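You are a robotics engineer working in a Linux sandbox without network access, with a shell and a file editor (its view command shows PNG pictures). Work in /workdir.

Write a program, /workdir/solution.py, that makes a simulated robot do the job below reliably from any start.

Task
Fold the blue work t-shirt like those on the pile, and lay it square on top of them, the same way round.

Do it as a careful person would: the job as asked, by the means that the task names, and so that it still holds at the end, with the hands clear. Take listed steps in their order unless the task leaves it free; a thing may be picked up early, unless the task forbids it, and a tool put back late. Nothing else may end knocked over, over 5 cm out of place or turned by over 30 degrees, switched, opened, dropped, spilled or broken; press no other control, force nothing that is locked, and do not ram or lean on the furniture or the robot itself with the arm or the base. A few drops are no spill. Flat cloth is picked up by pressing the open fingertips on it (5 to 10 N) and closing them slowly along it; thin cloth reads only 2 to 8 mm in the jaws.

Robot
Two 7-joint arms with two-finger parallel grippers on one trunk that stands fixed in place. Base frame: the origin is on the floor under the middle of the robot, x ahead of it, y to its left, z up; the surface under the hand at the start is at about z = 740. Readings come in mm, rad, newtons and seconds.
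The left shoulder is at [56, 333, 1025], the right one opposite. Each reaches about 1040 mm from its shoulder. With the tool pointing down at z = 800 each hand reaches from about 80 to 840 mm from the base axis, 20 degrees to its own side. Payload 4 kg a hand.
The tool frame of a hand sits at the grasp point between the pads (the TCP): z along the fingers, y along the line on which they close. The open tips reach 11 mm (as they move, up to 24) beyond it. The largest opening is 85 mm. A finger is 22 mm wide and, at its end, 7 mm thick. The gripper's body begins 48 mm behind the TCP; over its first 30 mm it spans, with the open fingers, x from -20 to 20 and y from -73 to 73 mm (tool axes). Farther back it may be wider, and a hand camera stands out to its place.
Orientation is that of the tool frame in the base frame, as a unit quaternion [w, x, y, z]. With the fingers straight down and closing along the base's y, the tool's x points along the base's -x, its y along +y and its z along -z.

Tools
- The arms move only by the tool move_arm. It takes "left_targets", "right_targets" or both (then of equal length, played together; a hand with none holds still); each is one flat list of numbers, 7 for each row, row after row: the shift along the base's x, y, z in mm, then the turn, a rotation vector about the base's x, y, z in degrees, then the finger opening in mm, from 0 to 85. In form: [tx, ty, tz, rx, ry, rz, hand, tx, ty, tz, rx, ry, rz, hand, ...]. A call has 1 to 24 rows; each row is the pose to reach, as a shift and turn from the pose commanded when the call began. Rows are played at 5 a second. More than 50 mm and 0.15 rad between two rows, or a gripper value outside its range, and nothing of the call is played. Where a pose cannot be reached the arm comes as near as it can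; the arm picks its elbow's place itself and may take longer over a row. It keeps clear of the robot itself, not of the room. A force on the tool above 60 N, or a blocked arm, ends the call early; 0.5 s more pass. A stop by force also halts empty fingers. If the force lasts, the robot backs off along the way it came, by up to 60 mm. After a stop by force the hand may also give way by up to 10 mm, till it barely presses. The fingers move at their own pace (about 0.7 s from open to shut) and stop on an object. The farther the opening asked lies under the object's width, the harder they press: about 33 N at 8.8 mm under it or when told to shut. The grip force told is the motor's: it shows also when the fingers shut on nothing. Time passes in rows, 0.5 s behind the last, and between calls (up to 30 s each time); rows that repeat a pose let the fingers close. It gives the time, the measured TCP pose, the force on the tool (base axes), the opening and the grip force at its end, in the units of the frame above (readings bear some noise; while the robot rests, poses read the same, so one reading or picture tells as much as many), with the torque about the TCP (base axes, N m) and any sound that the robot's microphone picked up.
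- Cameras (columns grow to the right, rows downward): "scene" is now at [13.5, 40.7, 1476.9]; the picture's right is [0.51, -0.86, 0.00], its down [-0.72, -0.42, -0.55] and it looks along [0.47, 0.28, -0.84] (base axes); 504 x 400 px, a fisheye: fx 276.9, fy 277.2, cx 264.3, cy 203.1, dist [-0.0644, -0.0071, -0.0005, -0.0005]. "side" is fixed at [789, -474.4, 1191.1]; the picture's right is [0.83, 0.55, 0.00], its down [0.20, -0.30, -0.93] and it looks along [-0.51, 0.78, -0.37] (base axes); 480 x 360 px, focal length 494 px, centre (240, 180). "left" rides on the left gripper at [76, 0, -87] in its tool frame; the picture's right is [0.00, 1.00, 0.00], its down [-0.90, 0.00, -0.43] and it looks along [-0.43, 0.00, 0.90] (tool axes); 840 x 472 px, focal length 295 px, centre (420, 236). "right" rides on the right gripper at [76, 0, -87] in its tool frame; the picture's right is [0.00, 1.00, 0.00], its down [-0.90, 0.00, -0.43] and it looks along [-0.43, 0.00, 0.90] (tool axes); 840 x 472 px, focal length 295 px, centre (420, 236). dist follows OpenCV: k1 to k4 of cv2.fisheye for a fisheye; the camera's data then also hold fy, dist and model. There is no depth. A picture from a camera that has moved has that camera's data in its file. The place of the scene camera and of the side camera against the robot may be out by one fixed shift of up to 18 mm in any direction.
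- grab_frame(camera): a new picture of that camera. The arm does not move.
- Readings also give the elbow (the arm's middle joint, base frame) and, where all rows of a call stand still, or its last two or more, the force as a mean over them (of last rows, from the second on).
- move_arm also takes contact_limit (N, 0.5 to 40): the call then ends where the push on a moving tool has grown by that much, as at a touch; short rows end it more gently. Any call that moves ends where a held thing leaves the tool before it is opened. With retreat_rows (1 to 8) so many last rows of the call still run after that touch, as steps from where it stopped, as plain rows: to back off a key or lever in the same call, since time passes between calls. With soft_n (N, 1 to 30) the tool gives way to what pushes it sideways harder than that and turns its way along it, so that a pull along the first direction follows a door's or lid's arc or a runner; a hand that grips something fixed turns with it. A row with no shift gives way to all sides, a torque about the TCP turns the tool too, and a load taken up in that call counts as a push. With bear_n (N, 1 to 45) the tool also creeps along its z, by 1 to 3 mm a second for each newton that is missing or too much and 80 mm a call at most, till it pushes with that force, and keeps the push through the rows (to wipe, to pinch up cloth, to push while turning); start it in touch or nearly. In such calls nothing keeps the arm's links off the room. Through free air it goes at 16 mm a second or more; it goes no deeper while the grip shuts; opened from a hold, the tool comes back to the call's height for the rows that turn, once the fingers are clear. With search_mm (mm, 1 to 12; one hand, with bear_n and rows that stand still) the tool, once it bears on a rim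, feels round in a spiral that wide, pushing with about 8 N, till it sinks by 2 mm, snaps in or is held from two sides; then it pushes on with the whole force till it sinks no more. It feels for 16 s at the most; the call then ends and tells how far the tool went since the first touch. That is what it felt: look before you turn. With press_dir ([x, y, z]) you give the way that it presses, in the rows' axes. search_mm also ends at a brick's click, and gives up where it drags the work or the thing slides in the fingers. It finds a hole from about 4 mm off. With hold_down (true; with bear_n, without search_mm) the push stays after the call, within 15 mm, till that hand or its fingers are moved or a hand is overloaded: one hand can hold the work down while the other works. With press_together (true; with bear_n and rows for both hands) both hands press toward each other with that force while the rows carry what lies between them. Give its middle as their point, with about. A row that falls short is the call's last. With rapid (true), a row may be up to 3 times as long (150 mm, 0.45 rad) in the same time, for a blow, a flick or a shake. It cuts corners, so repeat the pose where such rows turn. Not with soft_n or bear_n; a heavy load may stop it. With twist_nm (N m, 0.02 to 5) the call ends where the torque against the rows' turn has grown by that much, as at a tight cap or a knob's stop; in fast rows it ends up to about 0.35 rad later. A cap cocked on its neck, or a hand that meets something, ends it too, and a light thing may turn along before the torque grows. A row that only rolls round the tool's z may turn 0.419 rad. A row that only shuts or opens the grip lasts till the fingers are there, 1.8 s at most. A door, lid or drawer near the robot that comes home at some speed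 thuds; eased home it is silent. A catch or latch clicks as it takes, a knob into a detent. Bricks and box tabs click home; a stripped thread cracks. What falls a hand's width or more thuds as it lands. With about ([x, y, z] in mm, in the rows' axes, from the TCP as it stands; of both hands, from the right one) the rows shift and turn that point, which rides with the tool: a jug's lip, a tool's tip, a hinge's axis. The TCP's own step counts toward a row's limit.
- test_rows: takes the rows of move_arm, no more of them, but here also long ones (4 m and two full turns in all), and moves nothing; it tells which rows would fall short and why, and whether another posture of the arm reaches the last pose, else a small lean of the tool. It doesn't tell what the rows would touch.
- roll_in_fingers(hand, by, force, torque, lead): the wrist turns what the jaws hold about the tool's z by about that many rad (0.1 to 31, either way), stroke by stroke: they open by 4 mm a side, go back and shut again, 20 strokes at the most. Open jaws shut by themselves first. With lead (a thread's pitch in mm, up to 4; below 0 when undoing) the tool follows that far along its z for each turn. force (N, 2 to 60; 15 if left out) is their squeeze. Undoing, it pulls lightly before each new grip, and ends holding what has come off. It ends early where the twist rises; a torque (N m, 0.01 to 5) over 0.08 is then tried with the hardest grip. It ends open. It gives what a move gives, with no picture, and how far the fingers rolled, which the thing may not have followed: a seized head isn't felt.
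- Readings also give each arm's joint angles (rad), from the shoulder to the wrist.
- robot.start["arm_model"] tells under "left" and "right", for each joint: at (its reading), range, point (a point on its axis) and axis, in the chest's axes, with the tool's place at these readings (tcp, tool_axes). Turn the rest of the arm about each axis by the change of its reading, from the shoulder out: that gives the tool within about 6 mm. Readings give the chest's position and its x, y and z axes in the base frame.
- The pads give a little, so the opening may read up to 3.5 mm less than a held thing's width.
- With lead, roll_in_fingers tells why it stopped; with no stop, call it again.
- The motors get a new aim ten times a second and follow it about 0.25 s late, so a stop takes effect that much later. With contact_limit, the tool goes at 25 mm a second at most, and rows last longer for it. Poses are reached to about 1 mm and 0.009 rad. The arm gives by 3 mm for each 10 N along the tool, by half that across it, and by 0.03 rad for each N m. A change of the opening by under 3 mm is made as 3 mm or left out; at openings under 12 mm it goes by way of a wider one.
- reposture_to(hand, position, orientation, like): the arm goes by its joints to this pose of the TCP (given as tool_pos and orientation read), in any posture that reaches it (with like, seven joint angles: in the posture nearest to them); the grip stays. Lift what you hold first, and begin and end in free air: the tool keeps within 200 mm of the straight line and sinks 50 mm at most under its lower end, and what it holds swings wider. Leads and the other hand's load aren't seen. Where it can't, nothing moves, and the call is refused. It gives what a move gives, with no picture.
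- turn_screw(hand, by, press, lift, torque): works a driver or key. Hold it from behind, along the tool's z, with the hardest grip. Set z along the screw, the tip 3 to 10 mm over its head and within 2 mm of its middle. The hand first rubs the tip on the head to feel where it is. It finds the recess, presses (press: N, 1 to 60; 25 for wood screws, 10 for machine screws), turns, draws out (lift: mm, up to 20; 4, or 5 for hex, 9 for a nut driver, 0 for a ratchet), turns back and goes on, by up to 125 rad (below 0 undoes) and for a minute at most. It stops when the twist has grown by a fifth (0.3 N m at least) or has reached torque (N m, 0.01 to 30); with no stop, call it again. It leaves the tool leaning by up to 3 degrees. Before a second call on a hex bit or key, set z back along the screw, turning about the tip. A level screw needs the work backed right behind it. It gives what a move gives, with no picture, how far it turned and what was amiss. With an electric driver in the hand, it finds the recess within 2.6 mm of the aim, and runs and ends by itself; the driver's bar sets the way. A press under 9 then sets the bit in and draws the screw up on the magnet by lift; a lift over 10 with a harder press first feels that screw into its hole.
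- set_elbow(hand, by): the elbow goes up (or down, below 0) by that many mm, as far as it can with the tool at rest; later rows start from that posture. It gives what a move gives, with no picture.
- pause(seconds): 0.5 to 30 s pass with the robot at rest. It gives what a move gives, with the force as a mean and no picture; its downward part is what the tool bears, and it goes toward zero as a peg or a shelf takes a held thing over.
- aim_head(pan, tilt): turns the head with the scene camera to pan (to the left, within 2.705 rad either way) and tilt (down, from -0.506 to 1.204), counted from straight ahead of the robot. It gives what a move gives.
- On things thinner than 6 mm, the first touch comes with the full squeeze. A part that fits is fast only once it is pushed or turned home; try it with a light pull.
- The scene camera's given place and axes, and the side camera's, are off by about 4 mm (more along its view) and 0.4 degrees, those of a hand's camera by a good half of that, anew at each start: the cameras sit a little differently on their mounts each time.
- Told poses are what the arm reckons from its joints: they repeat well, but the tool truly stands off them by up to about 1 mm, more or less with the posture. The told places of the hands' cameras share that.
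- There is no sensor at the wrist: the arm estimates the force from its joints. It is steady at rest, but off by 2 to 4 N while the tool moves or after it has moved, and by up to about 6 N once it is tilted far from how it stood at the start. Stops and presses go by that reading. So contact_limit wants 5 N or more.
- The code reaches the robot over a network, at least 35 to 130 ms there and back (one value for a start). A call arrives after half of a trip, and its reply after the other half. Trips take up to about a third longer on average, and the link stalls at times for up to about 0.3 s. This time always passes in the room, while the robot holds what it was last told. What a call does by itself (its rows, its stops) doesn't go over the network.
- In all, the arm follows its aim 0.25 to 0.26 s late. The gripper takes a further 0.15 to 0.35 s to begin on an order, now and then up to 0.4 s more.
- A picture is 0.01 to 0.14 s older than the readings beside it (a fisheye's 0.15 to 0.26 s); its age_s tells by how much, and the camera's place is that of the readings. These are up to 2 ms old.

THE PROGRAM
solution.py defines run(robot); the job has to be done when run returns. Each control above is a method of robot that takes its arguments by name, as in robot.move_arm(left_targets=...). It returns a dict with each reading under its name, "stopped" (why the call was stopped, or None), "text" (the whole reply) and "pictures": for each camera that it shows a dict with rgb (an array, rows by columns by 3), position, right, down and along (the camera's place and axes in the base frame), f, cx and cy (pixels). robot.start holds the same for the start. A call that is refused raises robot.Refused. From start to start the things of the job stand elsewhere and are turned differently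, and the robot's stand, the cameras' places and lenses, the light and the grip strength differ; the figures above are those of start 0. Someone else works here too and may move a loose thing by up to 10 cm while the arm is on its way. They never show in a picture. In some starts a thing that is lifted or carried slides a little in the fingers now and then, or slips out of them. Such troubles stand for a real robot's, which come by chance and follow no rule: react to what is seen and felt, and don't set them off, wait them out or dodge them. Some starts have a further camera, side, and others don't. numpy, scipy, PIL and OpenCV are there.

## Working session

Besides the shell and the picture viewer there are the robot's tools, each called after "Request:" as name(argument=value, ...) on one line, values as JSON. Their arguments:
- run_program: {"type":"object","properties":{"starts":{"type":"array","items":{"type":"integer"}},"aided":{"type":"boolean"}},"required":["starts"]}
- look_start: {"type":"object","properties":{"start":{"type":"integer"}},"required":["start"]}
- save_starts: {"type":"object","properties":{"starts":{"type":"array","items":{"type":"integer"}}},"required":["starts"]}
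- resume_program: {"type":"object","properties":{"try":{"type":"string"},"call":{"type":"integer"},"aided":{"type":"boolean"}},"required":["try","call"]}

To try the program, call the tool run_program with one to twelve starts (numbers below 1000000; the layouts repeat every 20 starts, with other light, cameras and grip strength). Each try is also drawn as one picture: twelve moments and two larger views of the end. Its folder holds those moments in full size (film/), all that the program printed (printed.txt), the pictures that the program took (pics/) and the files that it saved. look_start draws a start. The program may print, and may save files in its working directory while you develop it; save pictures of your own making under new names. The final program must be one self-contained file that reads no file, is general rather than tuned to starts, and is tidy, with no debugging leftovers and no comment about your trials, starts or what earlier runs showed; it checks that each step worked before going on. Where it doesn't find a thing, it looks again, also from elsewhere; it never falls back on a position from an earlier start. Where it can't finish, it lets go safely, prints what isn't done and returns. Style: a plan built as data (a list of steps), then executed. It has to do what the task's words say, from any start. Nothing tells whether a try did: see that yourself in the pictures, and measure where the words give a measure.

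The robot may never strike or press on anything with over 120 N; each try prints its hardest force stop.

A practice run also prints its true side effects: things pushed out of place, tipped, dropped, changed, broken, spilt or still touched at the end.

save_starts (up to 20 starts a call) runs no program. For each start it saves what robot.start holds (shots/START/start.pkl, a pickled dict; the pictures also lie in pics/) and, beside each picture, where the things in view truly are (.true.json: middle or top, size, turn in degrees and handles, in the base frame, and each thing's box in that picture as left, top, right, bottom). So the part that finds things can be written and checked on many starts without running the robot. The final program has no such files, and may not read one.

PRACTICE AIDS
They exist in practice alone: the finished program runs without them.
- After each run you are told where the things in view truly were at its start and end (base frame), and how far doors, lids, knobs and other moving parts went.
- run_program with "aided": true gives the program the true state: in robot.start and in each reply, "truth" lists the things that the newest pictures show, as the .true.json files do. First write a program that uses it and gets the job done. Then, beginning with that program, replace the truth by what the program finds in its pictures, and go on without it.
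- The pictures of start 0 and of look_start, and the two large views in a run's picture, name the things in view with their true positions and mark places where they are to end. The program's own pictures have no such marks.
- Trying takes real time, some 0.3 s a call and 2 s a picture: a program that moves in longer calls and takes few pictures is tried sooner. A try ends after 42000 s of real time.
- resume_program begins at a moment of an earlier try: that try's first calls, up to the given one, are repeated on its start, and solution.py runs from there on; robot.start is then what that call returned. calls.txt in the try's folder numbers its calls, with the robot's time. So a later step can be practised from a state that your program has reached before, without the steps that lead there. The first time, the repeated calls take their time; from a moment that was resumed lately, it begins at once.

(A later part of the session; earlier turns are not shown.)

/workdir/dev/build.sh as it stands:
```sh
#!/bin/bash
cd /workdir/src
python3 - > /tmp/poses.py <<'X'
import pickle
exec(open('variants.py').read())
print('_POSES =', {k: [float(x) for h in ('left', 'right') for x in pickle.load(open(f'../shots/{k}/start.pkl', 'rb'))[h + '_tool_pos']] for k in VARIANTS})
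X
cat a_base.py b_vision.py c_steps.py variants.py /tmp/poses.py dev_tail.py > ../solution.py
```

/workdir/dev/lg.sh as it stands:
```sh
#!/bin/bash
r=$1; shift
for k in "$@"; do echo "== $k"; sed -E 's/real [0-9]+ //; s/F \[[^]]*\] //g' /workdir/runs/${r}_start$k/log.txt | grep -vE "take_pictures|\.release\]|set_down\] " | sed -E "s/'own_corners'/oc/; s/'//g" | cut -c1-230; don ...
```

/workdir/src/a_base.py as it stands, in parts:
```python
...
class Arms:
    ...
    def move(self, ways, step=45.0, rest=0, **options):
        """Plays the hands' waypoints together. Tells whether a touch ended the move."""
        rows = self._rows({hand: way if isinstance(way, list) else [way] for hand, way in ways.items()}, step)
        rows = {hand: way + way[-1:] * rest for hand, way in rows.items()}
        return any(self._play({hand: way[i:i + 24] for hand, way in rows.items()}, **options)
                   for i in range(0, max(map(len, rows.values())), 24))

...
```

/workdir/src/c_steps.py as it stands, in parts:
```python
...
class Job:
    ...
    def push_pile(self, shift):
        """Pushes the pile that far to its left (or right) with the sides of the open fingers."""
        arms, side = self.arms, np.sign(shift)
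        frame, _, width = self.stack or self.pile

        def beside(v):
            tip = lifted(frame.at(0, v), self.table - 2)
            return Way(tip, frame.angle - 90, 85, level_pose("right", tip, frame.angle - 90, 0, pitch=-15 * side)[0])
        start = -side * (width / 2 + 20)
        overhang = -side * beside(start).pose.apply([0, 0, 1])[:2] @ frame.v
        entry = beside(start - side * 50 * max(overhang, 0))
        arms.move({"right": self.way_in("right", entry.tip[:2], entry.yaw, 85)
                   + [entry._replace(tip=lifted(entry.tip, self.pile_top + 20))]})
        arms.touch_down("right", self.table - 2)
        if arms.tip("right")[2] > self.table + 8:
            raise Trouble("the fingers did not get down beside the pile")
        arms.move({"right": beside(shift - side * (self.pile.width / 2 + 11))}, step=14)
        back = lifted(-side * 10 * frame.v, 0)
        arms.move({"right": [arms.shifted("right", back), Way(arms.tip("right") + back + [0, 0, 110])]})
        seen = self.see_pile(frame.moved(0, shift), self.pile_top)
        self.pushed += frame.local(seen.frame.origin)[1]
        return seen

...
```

```bash
cd /workdir && python3 - <<'EOF'
p='/workdir/src/c_steps.py'; s=open(p).read()
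s=s.replace('''        arms.move({"right": beside(shift - side * (self.pile.width / 2 + 11))}, step=14)''','''        end = shift - side * (self.pile.width / 2 + 11)
        arms.move({"right": [beside(v) for v in np.linspace(start, end, 2 + int(abs(shift) / 55))[1:]]}, step=14)''')
open(p,'w').write(s)
EOF
bash dev/build.sh && python3 dev/dry.py 95 81 | grep -v close; cp src/c_steps.py old/c_steps_025.py
```

```text
layout 95
    lean open_by_sleeves left 33
    landing   [786. 125.] 0 486
    lean straighten_sides left 25
    lean turn_round left 31
    pile bring_pile_near  [481. -92.]
    lean lay_on_pile left 49
    pile put_pile_back  [ 481. -302.]
   t 329
done
layout 81
    landing   [866.  64.] 0 566
    reach bring_pile_near right 616 722 [ 481. -698.  760.]
    pile bring_pile_near  [ 481. -143.]
    pile put_pile_back  [ 481. -350.]
   t 310
done
```

Request:
run_program(starts=[80,81,82,84,95,99], aided=true)

```text
start 80: the program ran to its end; ended at 320 s after 156 calls; force stops 0; side effects: none; picture: runs/026_start80/film.png
truly, at the start (base frame, mm): blue work t-shirt middle [571.0, 43.0, 777.0], its own corners (two of the hem, then the upper outer ends) [[466.0, 22.0, 742.0], [571.0, 77.0, 742.0], [502.0, 172.0, 741.0], [513.0, -3.0, 741.0]], the middle of its top edge [696.0, 123.0, 742.0], 14% lying open; brush pot middle [636.0, 495.0, 765.0], turned -90.0 degrees; red towel middle [483.0, 597.0, 767.0], its own corners [[453.0, 618.0, 745.0], [409.0, 495.0, 745.0], [559.0, 553.0, 768.0], [577.0, 714.0, 741.0]], 25% lying open; pot brush middle [734.0, 505.0, 802.0], turned -90.0 degrees; steel tray middle [447.0, 587.0, 752.0], turned -90.0 degrees; pot strainer middle [620.0, 591.0, 760.0], turned -90.0 degrees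; brush block middle [734.0, 505.0, 753.0], turned -90.0 degrees; folded blue t-shirt middle [481.0, -352.0, 769.0], turned -89.0 degrees; dust lid middle [708.0, 587.0, 750.0], turned -90.0 degrees; pot funnel middle [620.0, 673.0, 762.0], turned -90.0 degrees; folded blue t-shirt middle [498.0, -347.0, 749.0], turned -91.0 degrees
truly, at the end (base frame, mm): blue work t-shirt middle [464.0, -355.0, 790.0], its own corners (two of the hem, then the upper outer ends) [[577.0, -301.0, 782.0], [545.0, -497.0, 793.0], [538.0, -536.0, 770.0], [569.0, -232.0, 783.0]], the middle of its top edge [666.0, -340.0, 781.0], 34% lying open; red towel middle [483.0, 597.0, 767.0], its own corners [[453.0, 618.0, 745.0], [409.0, 495.0, 745.0], [559.0, 553.0, 768.0], [577.0, 714.0, 741.0]], 25% lying open; steel tray middle [447.0, 587.0, 752.0], turned -90.0 degrees; pot funnel middle [620.0, 673.0, 762.0], turned -90.0 degrees; pot strainer middle [620.0, 591.0, 760.0], turned -90.0 degrees

start 81: the program ran to its end; ended at 489 s after 232 calls; force stops 0; side effects: none; picture: runs/026_start81/film.png
truly, at the start (base frame, mm): blue work t-shirt middle [607.0, -283.0, 777.0], its own corners (two of the hem, then the upper outer ends) [[515.0, -336.0, 742.0], [596.0, -250.0, 742.0], [500.0, -183.0, 741.0], [567.0, -345.0, 741.0]], the middle of its top edge [699.0, -166.0, 742.0], 14% lying open; folded blue t-shirt middle [481.0, -752.0, 769.0], turned -89.0 degrees; folded blue t-shirt middle [498.0, -747.0, 749.0], turned -91.0 degrees; red towel middle [483.0, 197.0, 767.0], its own corners [[453.0, 218.0, 745.0], [409.0, 95.0, 745.0], [559.0, 153.0, 768.0], [577.0, 314.0, 741.0]], 25% lying open; steel tray middle [447.0, 187.0, 752.0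], turned -90.0 degrees; brush pot middle [636.0, 95.0, 765.0], turned -90.0 degrees; pot strainer middle [620.0, 191.0, 760.0], turned -90.0 degrees; pot brush middle [734.0, 105.0, 802.0], turned -90.0 degrees
truly, at the end (base frame, mm): blue work t-shirt middle [472.0, -759.0, 792.0], its own corners (two of the hem, then the upper outer ends) [[603.0, -653.0, 798.0], [635.0, -820.0, 786.0], [566.0, -854.0, 794.0], [481.0, -650.0, 793.0]], the middle of its top edge [647.0, -720.0, 781.0], 31% lying open

start 82: the program ran to its end; ended at 233 s after 112 calls; force stops 0; side effects: none; picture: runs/026_start82/film.png
truly, at the start (base frame, mm): blue work t-shirt middle [539.0, -83.0, 777.0], its own corners (two of the hem, then the upper outer ends) [[453.0, -147.0, 742.0], [525.0, -53.0, 742.0], [421.0, 4.0, 741.0], [506.0, -150.0, 741.0]], the middle of its top edge [617.0, 43.0, 742.0], 14% lying open; brush pot middle [586.0, 345.0, 765.0], turned -90.0 degrees; pot brush middle [684.0, 355.0, 802.0], turned -90.0 degrees; folded blue t-shirt middle [431.0, -502.0, 769.0], turned -89.0 degrees; folded blue t-shirt middle [448.0, -497.0, 749.0], turned -91.0 degrees; brush block middle [684.0, 355.0, 753.0], turned -90.0 degrees; pot strainer middle [570.0, 441.0, 760.0], turned -90.0 degrees; red towel middle [432.0, 447.0, 767.0], its own corners [[403.0, 468.0, 745.0], [359.0, 345.0, 745.0], [509.0, 403.0, 768.0], [527.0, 565.0, 741.0]], 25% lying open; steel tray middle [397.0, 437.0, 752.0], turned -90.0 degrees; dust lid middle [658.0, 437.0, 750.0], turned -90.0 degrees; brush pot leaflet middle [841.0, 372.0, 873.0], turned -90.0 degrees; pot funnel middle [570.0, 523.0, 762.0], turned -90.0 degrees
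truly, at the end (base frame, mm): blue work t-shirt middle [587.0, -57.0, 762.0], its own corners (two of the hem, then the upper outer ends) [[465.0, 105.0, 743.0], [512.0, -16.0, 780.0], [714.0, -19.0, 760.0], [540.0, -243.0, 741.0]], the middle of its top edge [713.0, -210.0, 745.0], 31% lying open; folded blue t-shirt middle [431.0, -502.0, 769.0], turned -89.0 degrees; planet gear middle [402.0, -706.0, 762.0], turned -90.0 degrees; folded blue t-shirt middle [448.0, -497.0, 749.0], turned -91.0 degrees; brush pot middle [586.0, 345.0, 765.0], turned -90.0 degrees; planet gear middle [402.0, -773.0, 762.0], turned -79.0 degrees; ring gear middle [537.0, -736.0, 775.0], turned -90.0 degrees; pot brush middle [684.0, 355.0, 802.0], turned -90.0 degrees; planet gear middle [402.0, -840.0, 762.0], turned -68.0 degrees; brush block middle [684.0, 355.0, 753.0], turned -90.0 degrees

start 84: the program ran to its end; ended at 367 s after 188 calls; force stops 0; side effects: none; picture: runs/026_start84/film.png
truly, at the start (base frame, mm): blue work t-shirt middle [431.0, -21.0, 777.0], its own corners (two of the hem, then the upper outer ends) [[344.0, -82.0, 742.0], [418.0, 11.0, 742.0], [317.0, 70.0, 741.0], [397.0, -86.0, 741.0]], the middle of its top edge [513.0, 103.0, 742.0], 14% lying open; pot brush middle [634.0, 405.0, 802.0], turned -90.0 degrees; brush pot middle [536.0, 395.0, 765.0], turned -90.0 degrees; brush block middle [634.0, 405.0, 753.0], turned -90.0 degrees; folded blue t-shirt middle [381.0, -452.0, 769.0], turned -89.0 degrees; pot strainer middle [520.0, 491.0, 760.0], turned -90.0 degrees; folded blue t-shirt middle [398.0, -447.0, 749.0], turned -91.0 degrees; red towel middle [383.0, 497.0, 767.0], its own corners [[353.0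, 518.0, 745.0], [309.0, 395.0, 745.0], [459.0, 453.0, 768.0], [477.0, 614.0, 741.0]], 25% lying open; brush pot leaflet middle [791.0, 422.0, 873.0], turned -90.0 degrees; dust lid middle [608.0, 487.0, 750.0], turned -90.0 degrees; steel tray middle [347.0, 487.0, 752.0], turned -90.0 degrees
truly, at the end (base frame, mm): blue work t-shirt middle [357.0, -449.0, 793.0], its own corners (two of the hem, then the upper outer ends) [[468.0, -385.0, 790.0], [450.0, -486.0, 791.0], [429.0, -583.0, 780.0], [437.0, -377.0, 796.0]], the middle of its top edge [561.0, -448.0, 781.0], 32% lying open; red towel middle [383.0, 497.0, 767.0], its own corners [[353.0, 518.0, 745.0], [309.0, 395.0, 745.0], [459.0, 453.0, 768.0], [477.0, 614.0, 741.0]], 25% lying open; pot funnel middle [520.0, 573.0, 762.0], turned -90.0 degrees; steel tray middle [347.0, 487.0, 752.0], turned -90.0 degrees; pot strainer middle [520.0, 491.0, 760.0], turned -90.0 degrees; pot brush middle [634.0, 405.0, 802.0], turned -90.0 degrees; dust lid middle [608.0, 487.0, 750.0], turned -90.0 degrees; brush pot middle [536.0, 395.0, 765.0], turned -90.0 degrees

start 95: the program ran to its end; ended at 384 s after 170 calls; force stops 0; side effects: none; picture: runs/026_start95/film.png
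truly, at the start (base frame, mm): blue work t-shirt middle [612.0, -512.0, 777.0], its own corners (two of the hem, then the upper outer ends) [[508.0, -539.0, 742.0], [610.0, -478.0, 742.0], [536.0, -387.0, 741.0], [556.0, -561.0, 741.0]], the middle of its top edge [732.0, -425.0, 742.0], 14% lying open; red towel middle [533.0, 47.0, 767.0], its own corners [[503.0, 68.0, 745.0], [459.0, -55.0, 745.0], [609.0, 3.0, 768.0], [627.0, 165.0, 741.0]], 25% lying open; steel tray middle [497.0, 37.0, 752.0], turned -90.0 degrees; brush pot middle [686.0, -55.0, 765.0], turned -90.0 degrees; pot strainer middle [670.0, 41.0, 760.0], turned -90.0 degrees; pot brush middle [784.0, -45.0, 802.0], turned -90.0 degrees; pot funnel middle [670.0, 123.0, 762.0], turned -90.0 degrees; brush block middle [784.0, -45.0, 753.0], turned -90.0 degrees; dust lid middle [758.0, 37.0, 750.0], turned -90.0 degrees; folded blue t-shirt middle [531.0, -902.0, 769.0], turned -89.0 degrees; folded blue t-shirt middle [548.0, -897.0, 749.0], turned -91.0 degrees
truly, at the end (base frame, mm): blue work t-shirt middle [546.0, -281.0, 753.0], its own corners (two of the hem, then the upper outer ends) [[427.0, -220.0, 753.0], [379.0, -332.0, 754.0], [472.0, -361.0, 749.0], [497.0, -215.0, 755.0]], the middle of its top edge [374.0, -304.0, 742.0], 27% lying open; planet gear middle [514.0, -1118.0, 762.0], turned -120.0 degrees; planet gear middle [502.0, -1173.0, 762.0], turned -79.0 degrees; ring gear middle [637.0, -1136.0, 775.0], turned -90.0 degrees; planet gear middle [502.0, -1240.0, 762.0], turned -68.0 degrees; folded blue t-shirt middle [531.0, -902.0, 769.0], turned -89.0 degrees; folded blue t-shirt middle [548.0, -897.0, 749.0], turned -91.0 degrees; flanged bush middle [501.0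, -1304.0, 761.0], turned -90.0 degrees; carrier plate middle [628.0, -1317.0, 762.0], turned -90.0 degrees; gear kit board middle [613.0, -1332.0, 753.0], turned -90.0 degrees

start 99: the program ran to its end; ended at 240 s after 107 calls; force stops 0; side effects: none; picture: runs/026_start99/film.png
truly, at the start (base frame, mm): blue work t-shirt middle [469.0, -403.0, 777.0], its own corners (two of the hem, then the upper outer ends) [[364.0, -421.0, 742.0], [470.0, -369.0, 742.0], [404.0, -272.0, 741.0], [410.0, -448.0, 741.0]], the middle of its top edge [596.0, -325.0, 742.0], 14% lying open; pot brush middle [634.0, 55.0, 802.0], turned -90.0 degrees; brush pot middle [536.0, 45.0, 765.0], turned -90.0 degrees; brush block middle [634.0, 55.0, 753.0], turned -90.0 degrees; pot strainer middle [520.0, 141.0, 760.0], turned -90.0 degrees; brush pot leaflet middle [791.0, 72.0, 873.0], turned -90.0 degrees; dust lid middle [608.0, 137.0, 750.0], turned -90.0 degrees; folded blue t-shirt middle [381.0, -802.0, 769.0], turned -89.0 degrees; folded blue t-shirt middle [398.0, -797.0, 749.0], turned -91.0 degrees; red towel middle [382.0, 147.0, 767.0], its own corners [[353.0, 168.0, 745.0], [309.0, 45.0, 745.0], [459.0, 103.0, 768.0], [477.0, 265.0, 741.0]], 25% lying open; steel tray middle [347.0, 137.0, 752.0], turned -90.0 degrees; pot funnel middle [520.0, 223.0, 762.0], turned -90.0 degrees
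truly, at the end (base frame, mm): blue work t-shirt middle [389.0, -238.0, 763.0], its own corners (two of the hem, then the upper outer ends) [[530.0, -355.0, 742.0], [529.0, -258.0, 752.0], [283.0, -91.0, 741.0], [325.0, -437.0, 758.0]], the middle of its top edge [279.0, -226.0, 753.0], 27% lying open
```

```bash
cd /workdir && for k in 80 81 82 84 95 99; do echo "== $k"; grep -E "trouble|done|Trace" runs/026_start$k/log.txt; tail -2 runs/026_start$k/log.txt | cut -c1-150; done; bash dev/lg.sh 026 82 99 | cut -c1-210
```

```text
== 80
not done: an edge of the shirt lies 55 mm off the pile's
step: put the pile back in its place
not done: an edge of the shirt lies 55 mm off the pile's
== 81
done
     truth {'centre': [472, -759, 792], 'top_z': 820, 'own_corners': [[603, -653, 798], [635, -820, 786], [566, -854, 794], [481, -650, 793]], 'neck':
done
== 82
trouble: the cloth slipped from the left hand
trouble: the hem does not lie open
trouble: the hem does not lie open
trouble: the cloth slipped from the right hand
not done: lay it out face down; fold in the sleeves; bring the hem on to the table; fold in the lower sides; straighten the sides; fold it in half; turn it round on the table; bring the pile within reach; lay the shirt on the pile; check how it lies; put the pile back in its place
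112 [run.let_go] real 6134 t 233.2  | l [497, -20, 861] lean 0 F [-0.2, 1.1, 1.0] w 40.0 g 0.1 | r [389, -606, 1100] lean 0 F [-0.1, -0.4, 0.2] w 40.0
not done: lay it out face down; fold in the sleeves; bring the hem on to the table; fold in the lower sides; straighten the sides; fold it in half; tu
== 84
done
step: put the pile back in its place
done
== 95
trouble: the fingers did not get down beside the pile
trouble: the fingers did not get down beside the pile
trouble: the fingers did not get down beside the pile
not done: bring the pile within reach; lay the shirt on the pile; check how it lies; put the pile back in its place
170 [run.let_go] real 8893 t 383.7  | l [388, 608, 1096] lean 1 F [1.2, -1.6, 0.7] w 39.3 g 0.0 | r [526, -1100, 860] lean 38 F [-0.2, 0.1, -0.6] w 41
not done: bring the pile within reach; lay the shirt on the pile; check how it lies; put the pile back in its place
== 99
trouble: the cloth slipped from the left hand
trouble: the hem does not lie open
trouble: the cloth slipped from the left hand
trouble: the cloth slipped from the left hand
trouble: the cloth slipped from the left and the right hand
not done: open the shirt by its sleeves; lay it out face down; fold in the sleeves; bring the hem on to the table; fold in the lower sides; straighten the sides; fold it in half; turn it round on the table; bring the pile within reach; lay the shirt on the pile; check how it lies; put the pile back in its place
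107 [run.let_go] real 8417 t 239.5  | l [306, -71, 1151] lean 1 F [-0.7, 1.8, -3.2] w 40.0 g 0.0 | r [300, -469, 1153] lean 0 F [0.7, 0.5, 0.8] w 40.0
not done: open the shirt by its sleeves; lay it out face down; fold in the sleeves; bring the hem on to the table; fold in the lower sides; straighten
== 82
variant 82 {LEAD: 35}
step: find the pile, the shirt and the free table
1 [survey.unwind] t 6.4  | l [389, 607, 1101] lean 0 w 85.1 g 0.1
2 [survey.unwind] t 16.3  | r [378, -61, 1203] lean 10 w 85.1 g 0.0
     truth {centre: [539, -83, 777], top_z: 848, oc: [[453, -147, 742], [525, -53, 742], [421, 4, 741], [506, -150, 741]], neck: [617, 43, 742]} 0.1 pic 6
7 [survey.feel_height] t 23.0  | r [404, -507, 842] lean 0 w 36.3 g 0.1
8 [feel_height.touch_down] t 26.5 TOUCH | r [404, -506, 779] lean 0 w 36.3 g 0.0
9 [survey.feel_height] t 27.7  | r [404, -507, 777] lean 0 w 36.3 g 0.4
     truth {centre: [539, -83, 777], top_z: 848, oc: [[453, -147, 742], [525, -53, 742], [421, 4, 741], [506, -150, 741]], neck: [617, 43, 742]} 0.1 pic 13
     truth {centre: [539, -83, 777], top_z: 848, oc: [[453, -147, 742], [525, -53, 742], [421, 4, 741], [506, -150, 741]], neck: [617, 43, 742]} 0.1 pic 17
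18 [survey.feel_height] t 41.3  | r [433, 170, 771] lean 0 w 36.3 g 0.1
19 [feel_height.touch_down] t 43.5 TOUCH | r [432, 169, 741] lean 0 w 36.3 g 0.3
20 [survey.feel_height] t 44.7  | r [432, 170, 740] lean 0 w 36.7 g 0.8
     truth {centre: [539, -83, 777], top_z: 848, oc: [[453, -147, 742], [525, -53, 742], [421, 4, 741], [506, -150, 741]], neck: [617, 43, 742]} 0.1 pic 24
step: open the shirt by its sleeves
30 [open_by_sleeves.pinch] t 63.1  | l [437, -1, 746] lean 0 w 4.0 g 28.5 | r [470, -202, 744] lean 0 w 3.5 g 28.4
31 [run.open_by_sleeves] t 67.7  | l [266, 320, 1328] lean 30 w 4.0 g 28.6 | r [265, -253, 1287] lean 22 w 3.5 g 28.3
32 [run.open_by_sleeves] t 72.1  | l [637, 188, 767] lean 0 w 4.0 g 28.3 | r [700, -288, 818] lean 0 w 3.5 g 28.5
     truth {centre: [622, -46, 753], top_z: 792, oc: [[415, -263, 742], [361, 187, 748], [621, 201, 754], [678, -313, 741]], neck: [674, 12, 742]} 0.5 pic 38
step: lay it out face down
44 [lay_face_down.pinch] t 97.8  | l [386, 155, 745] lean 0 w 2.0 g 16.3 | r [427, -249, 744] lean 0 w 5.9 g 3.3
45 [lay_face_down.carry] t 103.3  | l [910, 74, 1413] lean 84 w 1.1 g 14.1 | r [892, -327, 1411] lean 75 w 3.5 g 28.5
47 [lay_face_down.carry] t 104.7  | l [910, 74, 1413] lean 84 w 1.1 g 13.9 | r [892, -327, 1411] lean 75 w 3.5 g 28.6
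49 [lay_face_down.carry] t 108.1 stopped in row 13 (left hand): the held thing left the tool; the commanded pose  | l [606, 88, 1087] lean 4 w 0.0 g 5.4 | r [588, -314, 1085] lean 0 w 3.3 g 29.0
trouble: the cloth slipped from the left hand
50 [run.let_go] t 109.5  | l [606, 88, 1087] lean 4 w 40.0 g 0.1
51 [run.let_go] t 113.1  | l [389, 607, 1100] lean 0 w 40.0 g 0.1
52 [run.let_go] t 115.1  | r [497, -21, 1085] lean 0 w 3.3 g 28.6
53 [run.let_go] t 117.8  | r [497, -21, 793] lean 0 w 3.3 g 28.8
54 [run.let_go] t 120.0  | l [389, 606, 1100] lean 0 w 40.0 g 0.1 | r [497, -21, 792] lean 0 w 40.5 g 0.0
55 [run.let_go] t 121.2  | l [389, 606, 1100] lean 0 w 40.0 g 0.1 | r [497, -21, 861] lean 0 w 40.5 g 0.0
step: lay it out face down
     truth {centre: [652, -92, 756], top_z: 809, oc: [[485, -38, 783], [516, -117, 741], [764, 86, 741], [714, -300, 741]], neck: [904, -128, 742]} 0.4 pic 59
trouble: the hem does not lie open
60 [run.let_go] t 126.9  | l [389, 606, 1100] lean 0 w 40.0 g 0.1 | r [475, -82, 1237] lean 28 w 39.6 g 0.1
61 [run.let_go] t 128.2  | l [389, 606, 1100] lean 0 w 40.0 g 0.1 | r [476, -82, 1237] lean 13 w 39.6 g 0.0
step: open the shirt by its sleeves
     truth {centre: [652, -92, 756], top_z: 809, oc: [[485, -38, 783], [516, -117, 741], [764, 86, 741], [714, -300, 741]], neck: [904, -128, 742]} 0.4 pic 65
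71 [open_by_sleeves.pinch] t 144.7  | l [444, 14, 746] lean 0 w 3.5 g 29.0 | r [729, -345, 744] lean 0 w 3.3 g 19.5
72 [run.open_by_sleeves] t 150.5  | l [265, 318, 1327] lean 30 w 3.5 g 28.6 | r [265, -254, 1283] lean 22 w 3.3 g 19.6
73 [run.open_by_sleeves] t 155.1  | l [636, 187, 766] lean 0 w 3.5 g 28.1 | r [700, -289, 812] lean 0 w 3.3 g 20.0
     truth {centre: [583, -14, 754], top_z: 804, oc: [[601, 160, 786], [554, 224, 748], [291, 32, 741], [668, -301, 765]], neck: [487, -277, 742]} 0.6 pic 79
trouble: the hem does not lie open
80 [run.let_go] t 168.1  | l [388, 607, 1096] lean 0 w 40.5 g 0.1 | r [474, -83, 1229] lean 28 w 40.5 g 0.0
81 [run.let_go] t 169.4  | l [388, 607, 1096] lean 0 w 40.5 g 0.0 | r [473, -83, 1230] lean 12 w 40.5 g 0.1
step: open the shirt by its sleeves
     truth {centre: [583, -14, 754], top_z: 804, oc: [[601, 160, 786], [554, 224, 748], [291, 32, 741], [668, -301, 765]], neck: [487, -277, 742]} 0.6 pic 85
91 [open_by_sleeves.pinch] t 184.1  | l [300, 25, 746] lean 0 w 4.4 g 21.4 | r [547, -309, 744] lean 0 w 2.4 g 17.6
92 [run.open_by_sleeves] t 188.5  | l [265, 307, 1328] lean 30 w 4.8 g 23.3 | r [265, -241, 1288] lean 23 w 2.9 g 29.0
93 [run.open_by_sleeves] t 193.0  | l [641, 196, 774] lean 2 w 2.4 g 28.5 | r [701, -282, 819] lean 0 w 2.4 g 28.7
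     truth {centre: [546, -36, 751], top_z: 783, oc: [[354, 30, 742], [385, 264, 741], [607, 114, 763], [576, -273, 741]], neck: [726, -217, 748]} 0.6 pic 99
step: lay it out face down
105 [lay_face_down.pinch] t 219.8  | l [370, 242, 746] lean 0 w 7.7 g 3.6 | r [287, -58, 746] lean 1 w 8.8 g 7.0
106 [lay_face_down.carry] t 222.4 stopped in row 10 (right hand): the held thing left the tool; the commanded pose | l [569, 201, 1042] lean 0 w 4.0 g 28.6 | r [499, -174, 1043] lean 0 w 0.0 g 11.0
trouble: the cloth slipped from the right hand
107 [run.let_go] t 223.8  | r [499, -173, 1043] lean 0 w 40.0 g 0.0
108 [run.let_go] t 226.9  | r [389, -607, 1100] lean 0 w 40.0 g 0.1
109 [run.let_go] t 228.9  | l [497, -21, 1042] lean 0 w 4.0 g 28.3
110 [run.let_go] t 230.7  | l [497, -21, 792] lean 0 w 4.0 g 28.5
111 [run.let_go] t 232.1  | l [496, -21, 792] lean 0 w 40.0 g 0.0 | r [389, -606, 1100] lean 0 w 40.0 g 0.1
112 [run.let_go] t 233.2  | l [497, -20, 861] lean 0 w 40.0 g 0.1 | r [389, -606, 1100] lean 0 w 40.0 g 0.2
not done: lay it out face down; fold in the sleeves; bring the hem on to the table; fold in the lower sides; straighten the sides; fold it in half; turn it round on the table; bring the pile within reach; lay t
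== 99
variant 99 {LEAD: 35}
step: find the pile, the shirt and the free table
1 [survey.unwind] t 5.5  | l [390, 606, 1100] lean 0 w 85.2 g 0.1
2 [survey.unwind] t 13.1  | r [377, -323, 1203] lean 10 w 85.2 g 0.0
     truth {centre: [469, -403, 777], top_z: 848, oc: [[364, -421, 742], [470, -369, 742], [404, -272, 741], [410, -448, 741]], neck: [596, -325, 742]} 0.1 pic 6
7 [survey.feel_height] t 20.1  | r [356, -817, 842] lean 0 w 36.4 g 0.2
8 [feel_height.touch_down] t 23.7 TOUCH | r [357, -817, 779] lean 0 w 36.4 g 0.1
9 [survey.feel_height] t 24.9  | r [357, -817, 778] lean 0 w 36.8 g 0.3
     truth {centre: [469, -403, 777], top_z: 848, oc: [[364, -421, 742], [470, -369, 742], [404, -272, 741], [410, -448, 741]], neck: [596, -325, 742]} 0.1 pic 13
     truth {centre: [469, -403, 777], top_z: 848, oc: [[364, -421, 742], [470, -369, 742], [404, -272, 741], [410, -448, 741]], neck: [596, -325, 742]} 0.1 pic 17
18 [survey.feel_height] t 38.1  | r [340, -144, 771] lean 0 w 35.6 g 0.1
19 [feel_height.touch_down] t 40.3 TOUCH | r [339, -144, 741] lean 0 w 35.6 g 0.1
20 [survey.feel_height] t 41.5  | r [340, -144, 741] lean 0 w 36.0 g 0.1
     truth {centre: [469, -403, 777], top_z: 848, oc: [[364, -421, 742], [470, -369, 742], [404, -272, 741], [410, -448, 741]], neck: [596, -325, 742]} 0.1 pic 24
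step: open the shirt by its sleeves
30 [open_by_sleeves.pinch] t 63.9  | l [421, -287, 744] lean 1 w 6.8 g 2.3 | r [355, -484, 744] lean 0 w 3.6 g 21.6
31 [run.open_by_sleeves] t 68.5  | l [217, 17, 1320] lean 23 w 4.0 g 22.0 | r [218, -557, 1288] lean 20 w 3.6 g 22.1
32 [run.open_by_sleeves] t 72.9  | l [587, -115, 758] lean 1 w 4.0 g 21.4 | r [652, -592, 818] lean 0 w 3.6 g 21.7
     truth {centre: [561, -354, 754], top_z: 824, oc: [[369, -568, 742], [302, -129, 744], [568, -103, 752], [673, -621, 741]], neck: [643, -298, 741]} 0.5 pic 39
step: lay it out face down
45 [lay_face_down.pinch] t 101.9  | l [327, -162, 744] lean 1 w 1.2 g 19.0 | r [384, -560, 744] lean 0 w 7.2 g 1.8
46 [lay_face_down.carry] t 107.3 stopped in row 22 (left hand): the held thing left the tool; the commanded pose  | l [832, -218, 1398] lean 100 w 0.0 g 13.3 | r [820, -619, 1401] lean 71 w 4.4 g 21.4
trouble: the cloth slipped from the left hand
48 [run.let_go] t 108.8  | l [832, -218, 1398] lean 100 w 40.0 g 0.2
49 [run.let_go] t 114.7  | l [420, 485, 1144] lean 0 w 40.0 g 0.0
50 [run.let_go] t 116.6  | l [391, 605, 1100] lean 0 w 40.0 g 0.0
51 [run.let_go] t 119.5  | r [448, -327, 1401] lean 34 w 4.4 g 21.7
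52 [run.let_go] t 123.0  | r [447, -326, 794] lean 0 w 4.4 g 21.9
53 [run.let_go] t 125.1  | l [390, 606, 1100] lean 0 w 40.0 g 0.0 | r [448, -327, 794] lean 0 w 40.0 g 0.0
54 [run.let_go] t 126.1  | l [390, 606, 1100] lean 0 w 40.0 g 0.2 | r [448, -326, 861] lean 0 w 40.4 g 0.0
step: lay it out face down
     truth {centre: [466, -294, 776], top_z: 860, oc: [[432, -346, 816], [384, -336, 742], [604, -287, 741], [528, -353, 775]], neck: [414, -295, 742]} 0.1 pic 58
trouble: the hem does not lie open
59 [run.let_go] t 131.7  | l [390, 606, 1100] lean 0 w 40.0 g 0.0 | r [476, -387, 1237] lean 28 w 39.6 g 0.1
60 [run.let_go] t 132.9  | l [389, 606, 1100] lean 0 w 40.0 g 0.0 | r [476, -387, 1236] lean 10 w 39.6 g 0.0
step: open the shirt by its sleeves
     truth {centre: [466, -294, 776], top_z: 860, oc: [[432, -346, 816], [384, -336, 742], [604, -287, 741], [528, -353, 775]], neck: [414, -295, 742]} 0.1 pic 64
70 [open_by_sleeves.pinch] t 154.4  | l [381, -231, 752] lean 1 w 6.8 g 4.5 | r [377, -352, 745] lean 0 w 3.6 g 21.8
71 [run.open_by_sleeves] t 157.4 stopped in row 12 (left hand): the held thing left the tool; the commanded pose  | l [297, -56, 1176] lean 2 w 0.0 g 14.9 | r [297, -478, 1178] lean 0 w 2.4 g 22.1
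trouble: the cloth slipped from the left hand
72 [run.let_go] t 158.8  | l [297, -57, 1177] lean 2 w 40.0 g 0.0
73 [run.let_go] t 163.4  | l [390, 605, 1100] lean 0 w 40.0 g 0.0
74 [run.let_go] t 165.7  | r [448, -328, 1178] lean 0 w 2.4 g 21.5
75 [run.let_go] t 168.9  | r [449, -327, 793] lean 0 w 2.4 g 21.7
76 [run.let_go] t 171.0  | l [390, 607, 1100] lean 0 w 40.0 g 0.1 | r [449, -327, 793] lean 0 w 40.4 g 0.0
77 [run.let_go] t 172.2  | l [390, 607, 1100] lean 0 w 40.0 g 0.1 | r [448, -327, 862] lean 0 w 40.4 g 0.0
step: open the shirt by its sleeves
     truth {centre: [382, -272, 767], top_z: 830, oc: [[574, -313, 770], [535, -372, 754], [320, -100, 772], [382, -171, 766]], neck: [305, -261, 743]} 0.2 pic 81
87 [open_by_sleeves.pinch] t 193.4  | l [275, -118, 747] lean 1 w 8.0 g 6.6 | r [347, -422, 746] lean 0 w 4.8 g 21.9
88 [run.open_by_sleeves] t 197.0 stopped in row 15 (left hand): the held thing left the tool; the commanded pose  | l [225, 9, 1310] lean 21 w 0.0 g 18.1 | r [226, -549, 1277] lean 18 w 4.4 g 21.4
trouble: the cloth slipped from the left hand
89 [run.let_go] t 198.4  | l [225, 9, 1310] lean 21 w 40.0 g 0.0
90 [run.let_go] t 203.0  | l [390, 605, 1101] lean 0 w 40.0 g 0.0
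91 [run.let_go] t 205.7  | r [448, -327, 1278] lean 16 w 4.4 g 22.2
92 [run.let_go] t 208.5  | r [448, -327, 794] lean 0 w 4.4 g 22.0
93 [run.let_go] t 210.7  | l [390, 606, 1100] lean 0 w 40.0 g 0.0 | r [449, -327, 794] lean 0 w 40.0 g 0.0
94 [run.let_go] t 211.7  | l [390, 606, 1100] lean 0 w 40.0 g 0.1 | r [448, -327, 861] lean 0 w 40.4 g 0.0
step: open the shirt by its sleeves
     truth {centre: [448, -322, 777], top_z: 853, oc: [[543, -350, 742], [524, -254, 751], [442, -279, 758], [511, -430, 741]], neck: [347, -296, 744]} 0.1 pic 98
104 [open_by_sleeves.pinch] t 233.2  | l [408, -225, 751] lean 1 w 2.0 g 16.8 | r [323, -356, 745] lean 3 w 8.0 g 2.6
105 [run.open_by_sleeves] t 236.3 stopped in row 13 (left hand): the held thing left the tool; the commanded pose  | l [307, -70, 1151] lean 1 w 0.0 g 7.7 | r [300, -469, 1153] lean 0 w 0.0 g 5.3
trouble: the cloth slipped from the left and the right hand
106 [run.let_go] t 238.7  | l [306, -71, 1151] lean 1 w 40.0 g 0.1 | r [300, -469, 1153] lean 0 w 40.0 g 0.0
107 [run.let_go] t 239.5  | l [306, -71, 1151] lean 1 w 40.0 g 0.0 | r [300, -469, 1153] lean 0 w 40.0 g 0.2
not done: open the shirt by its sleeves; lay it out face down; fold in the sleeves; bring the hem on to the table; fold in the lower sides; straighten the sides; fold it in half; turn it round on the table; bri
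```

```bash
cd /workdir && PAD=1 python3 dev/looks.py 026 6 320 80 82 99
```

```text
(no output)
```

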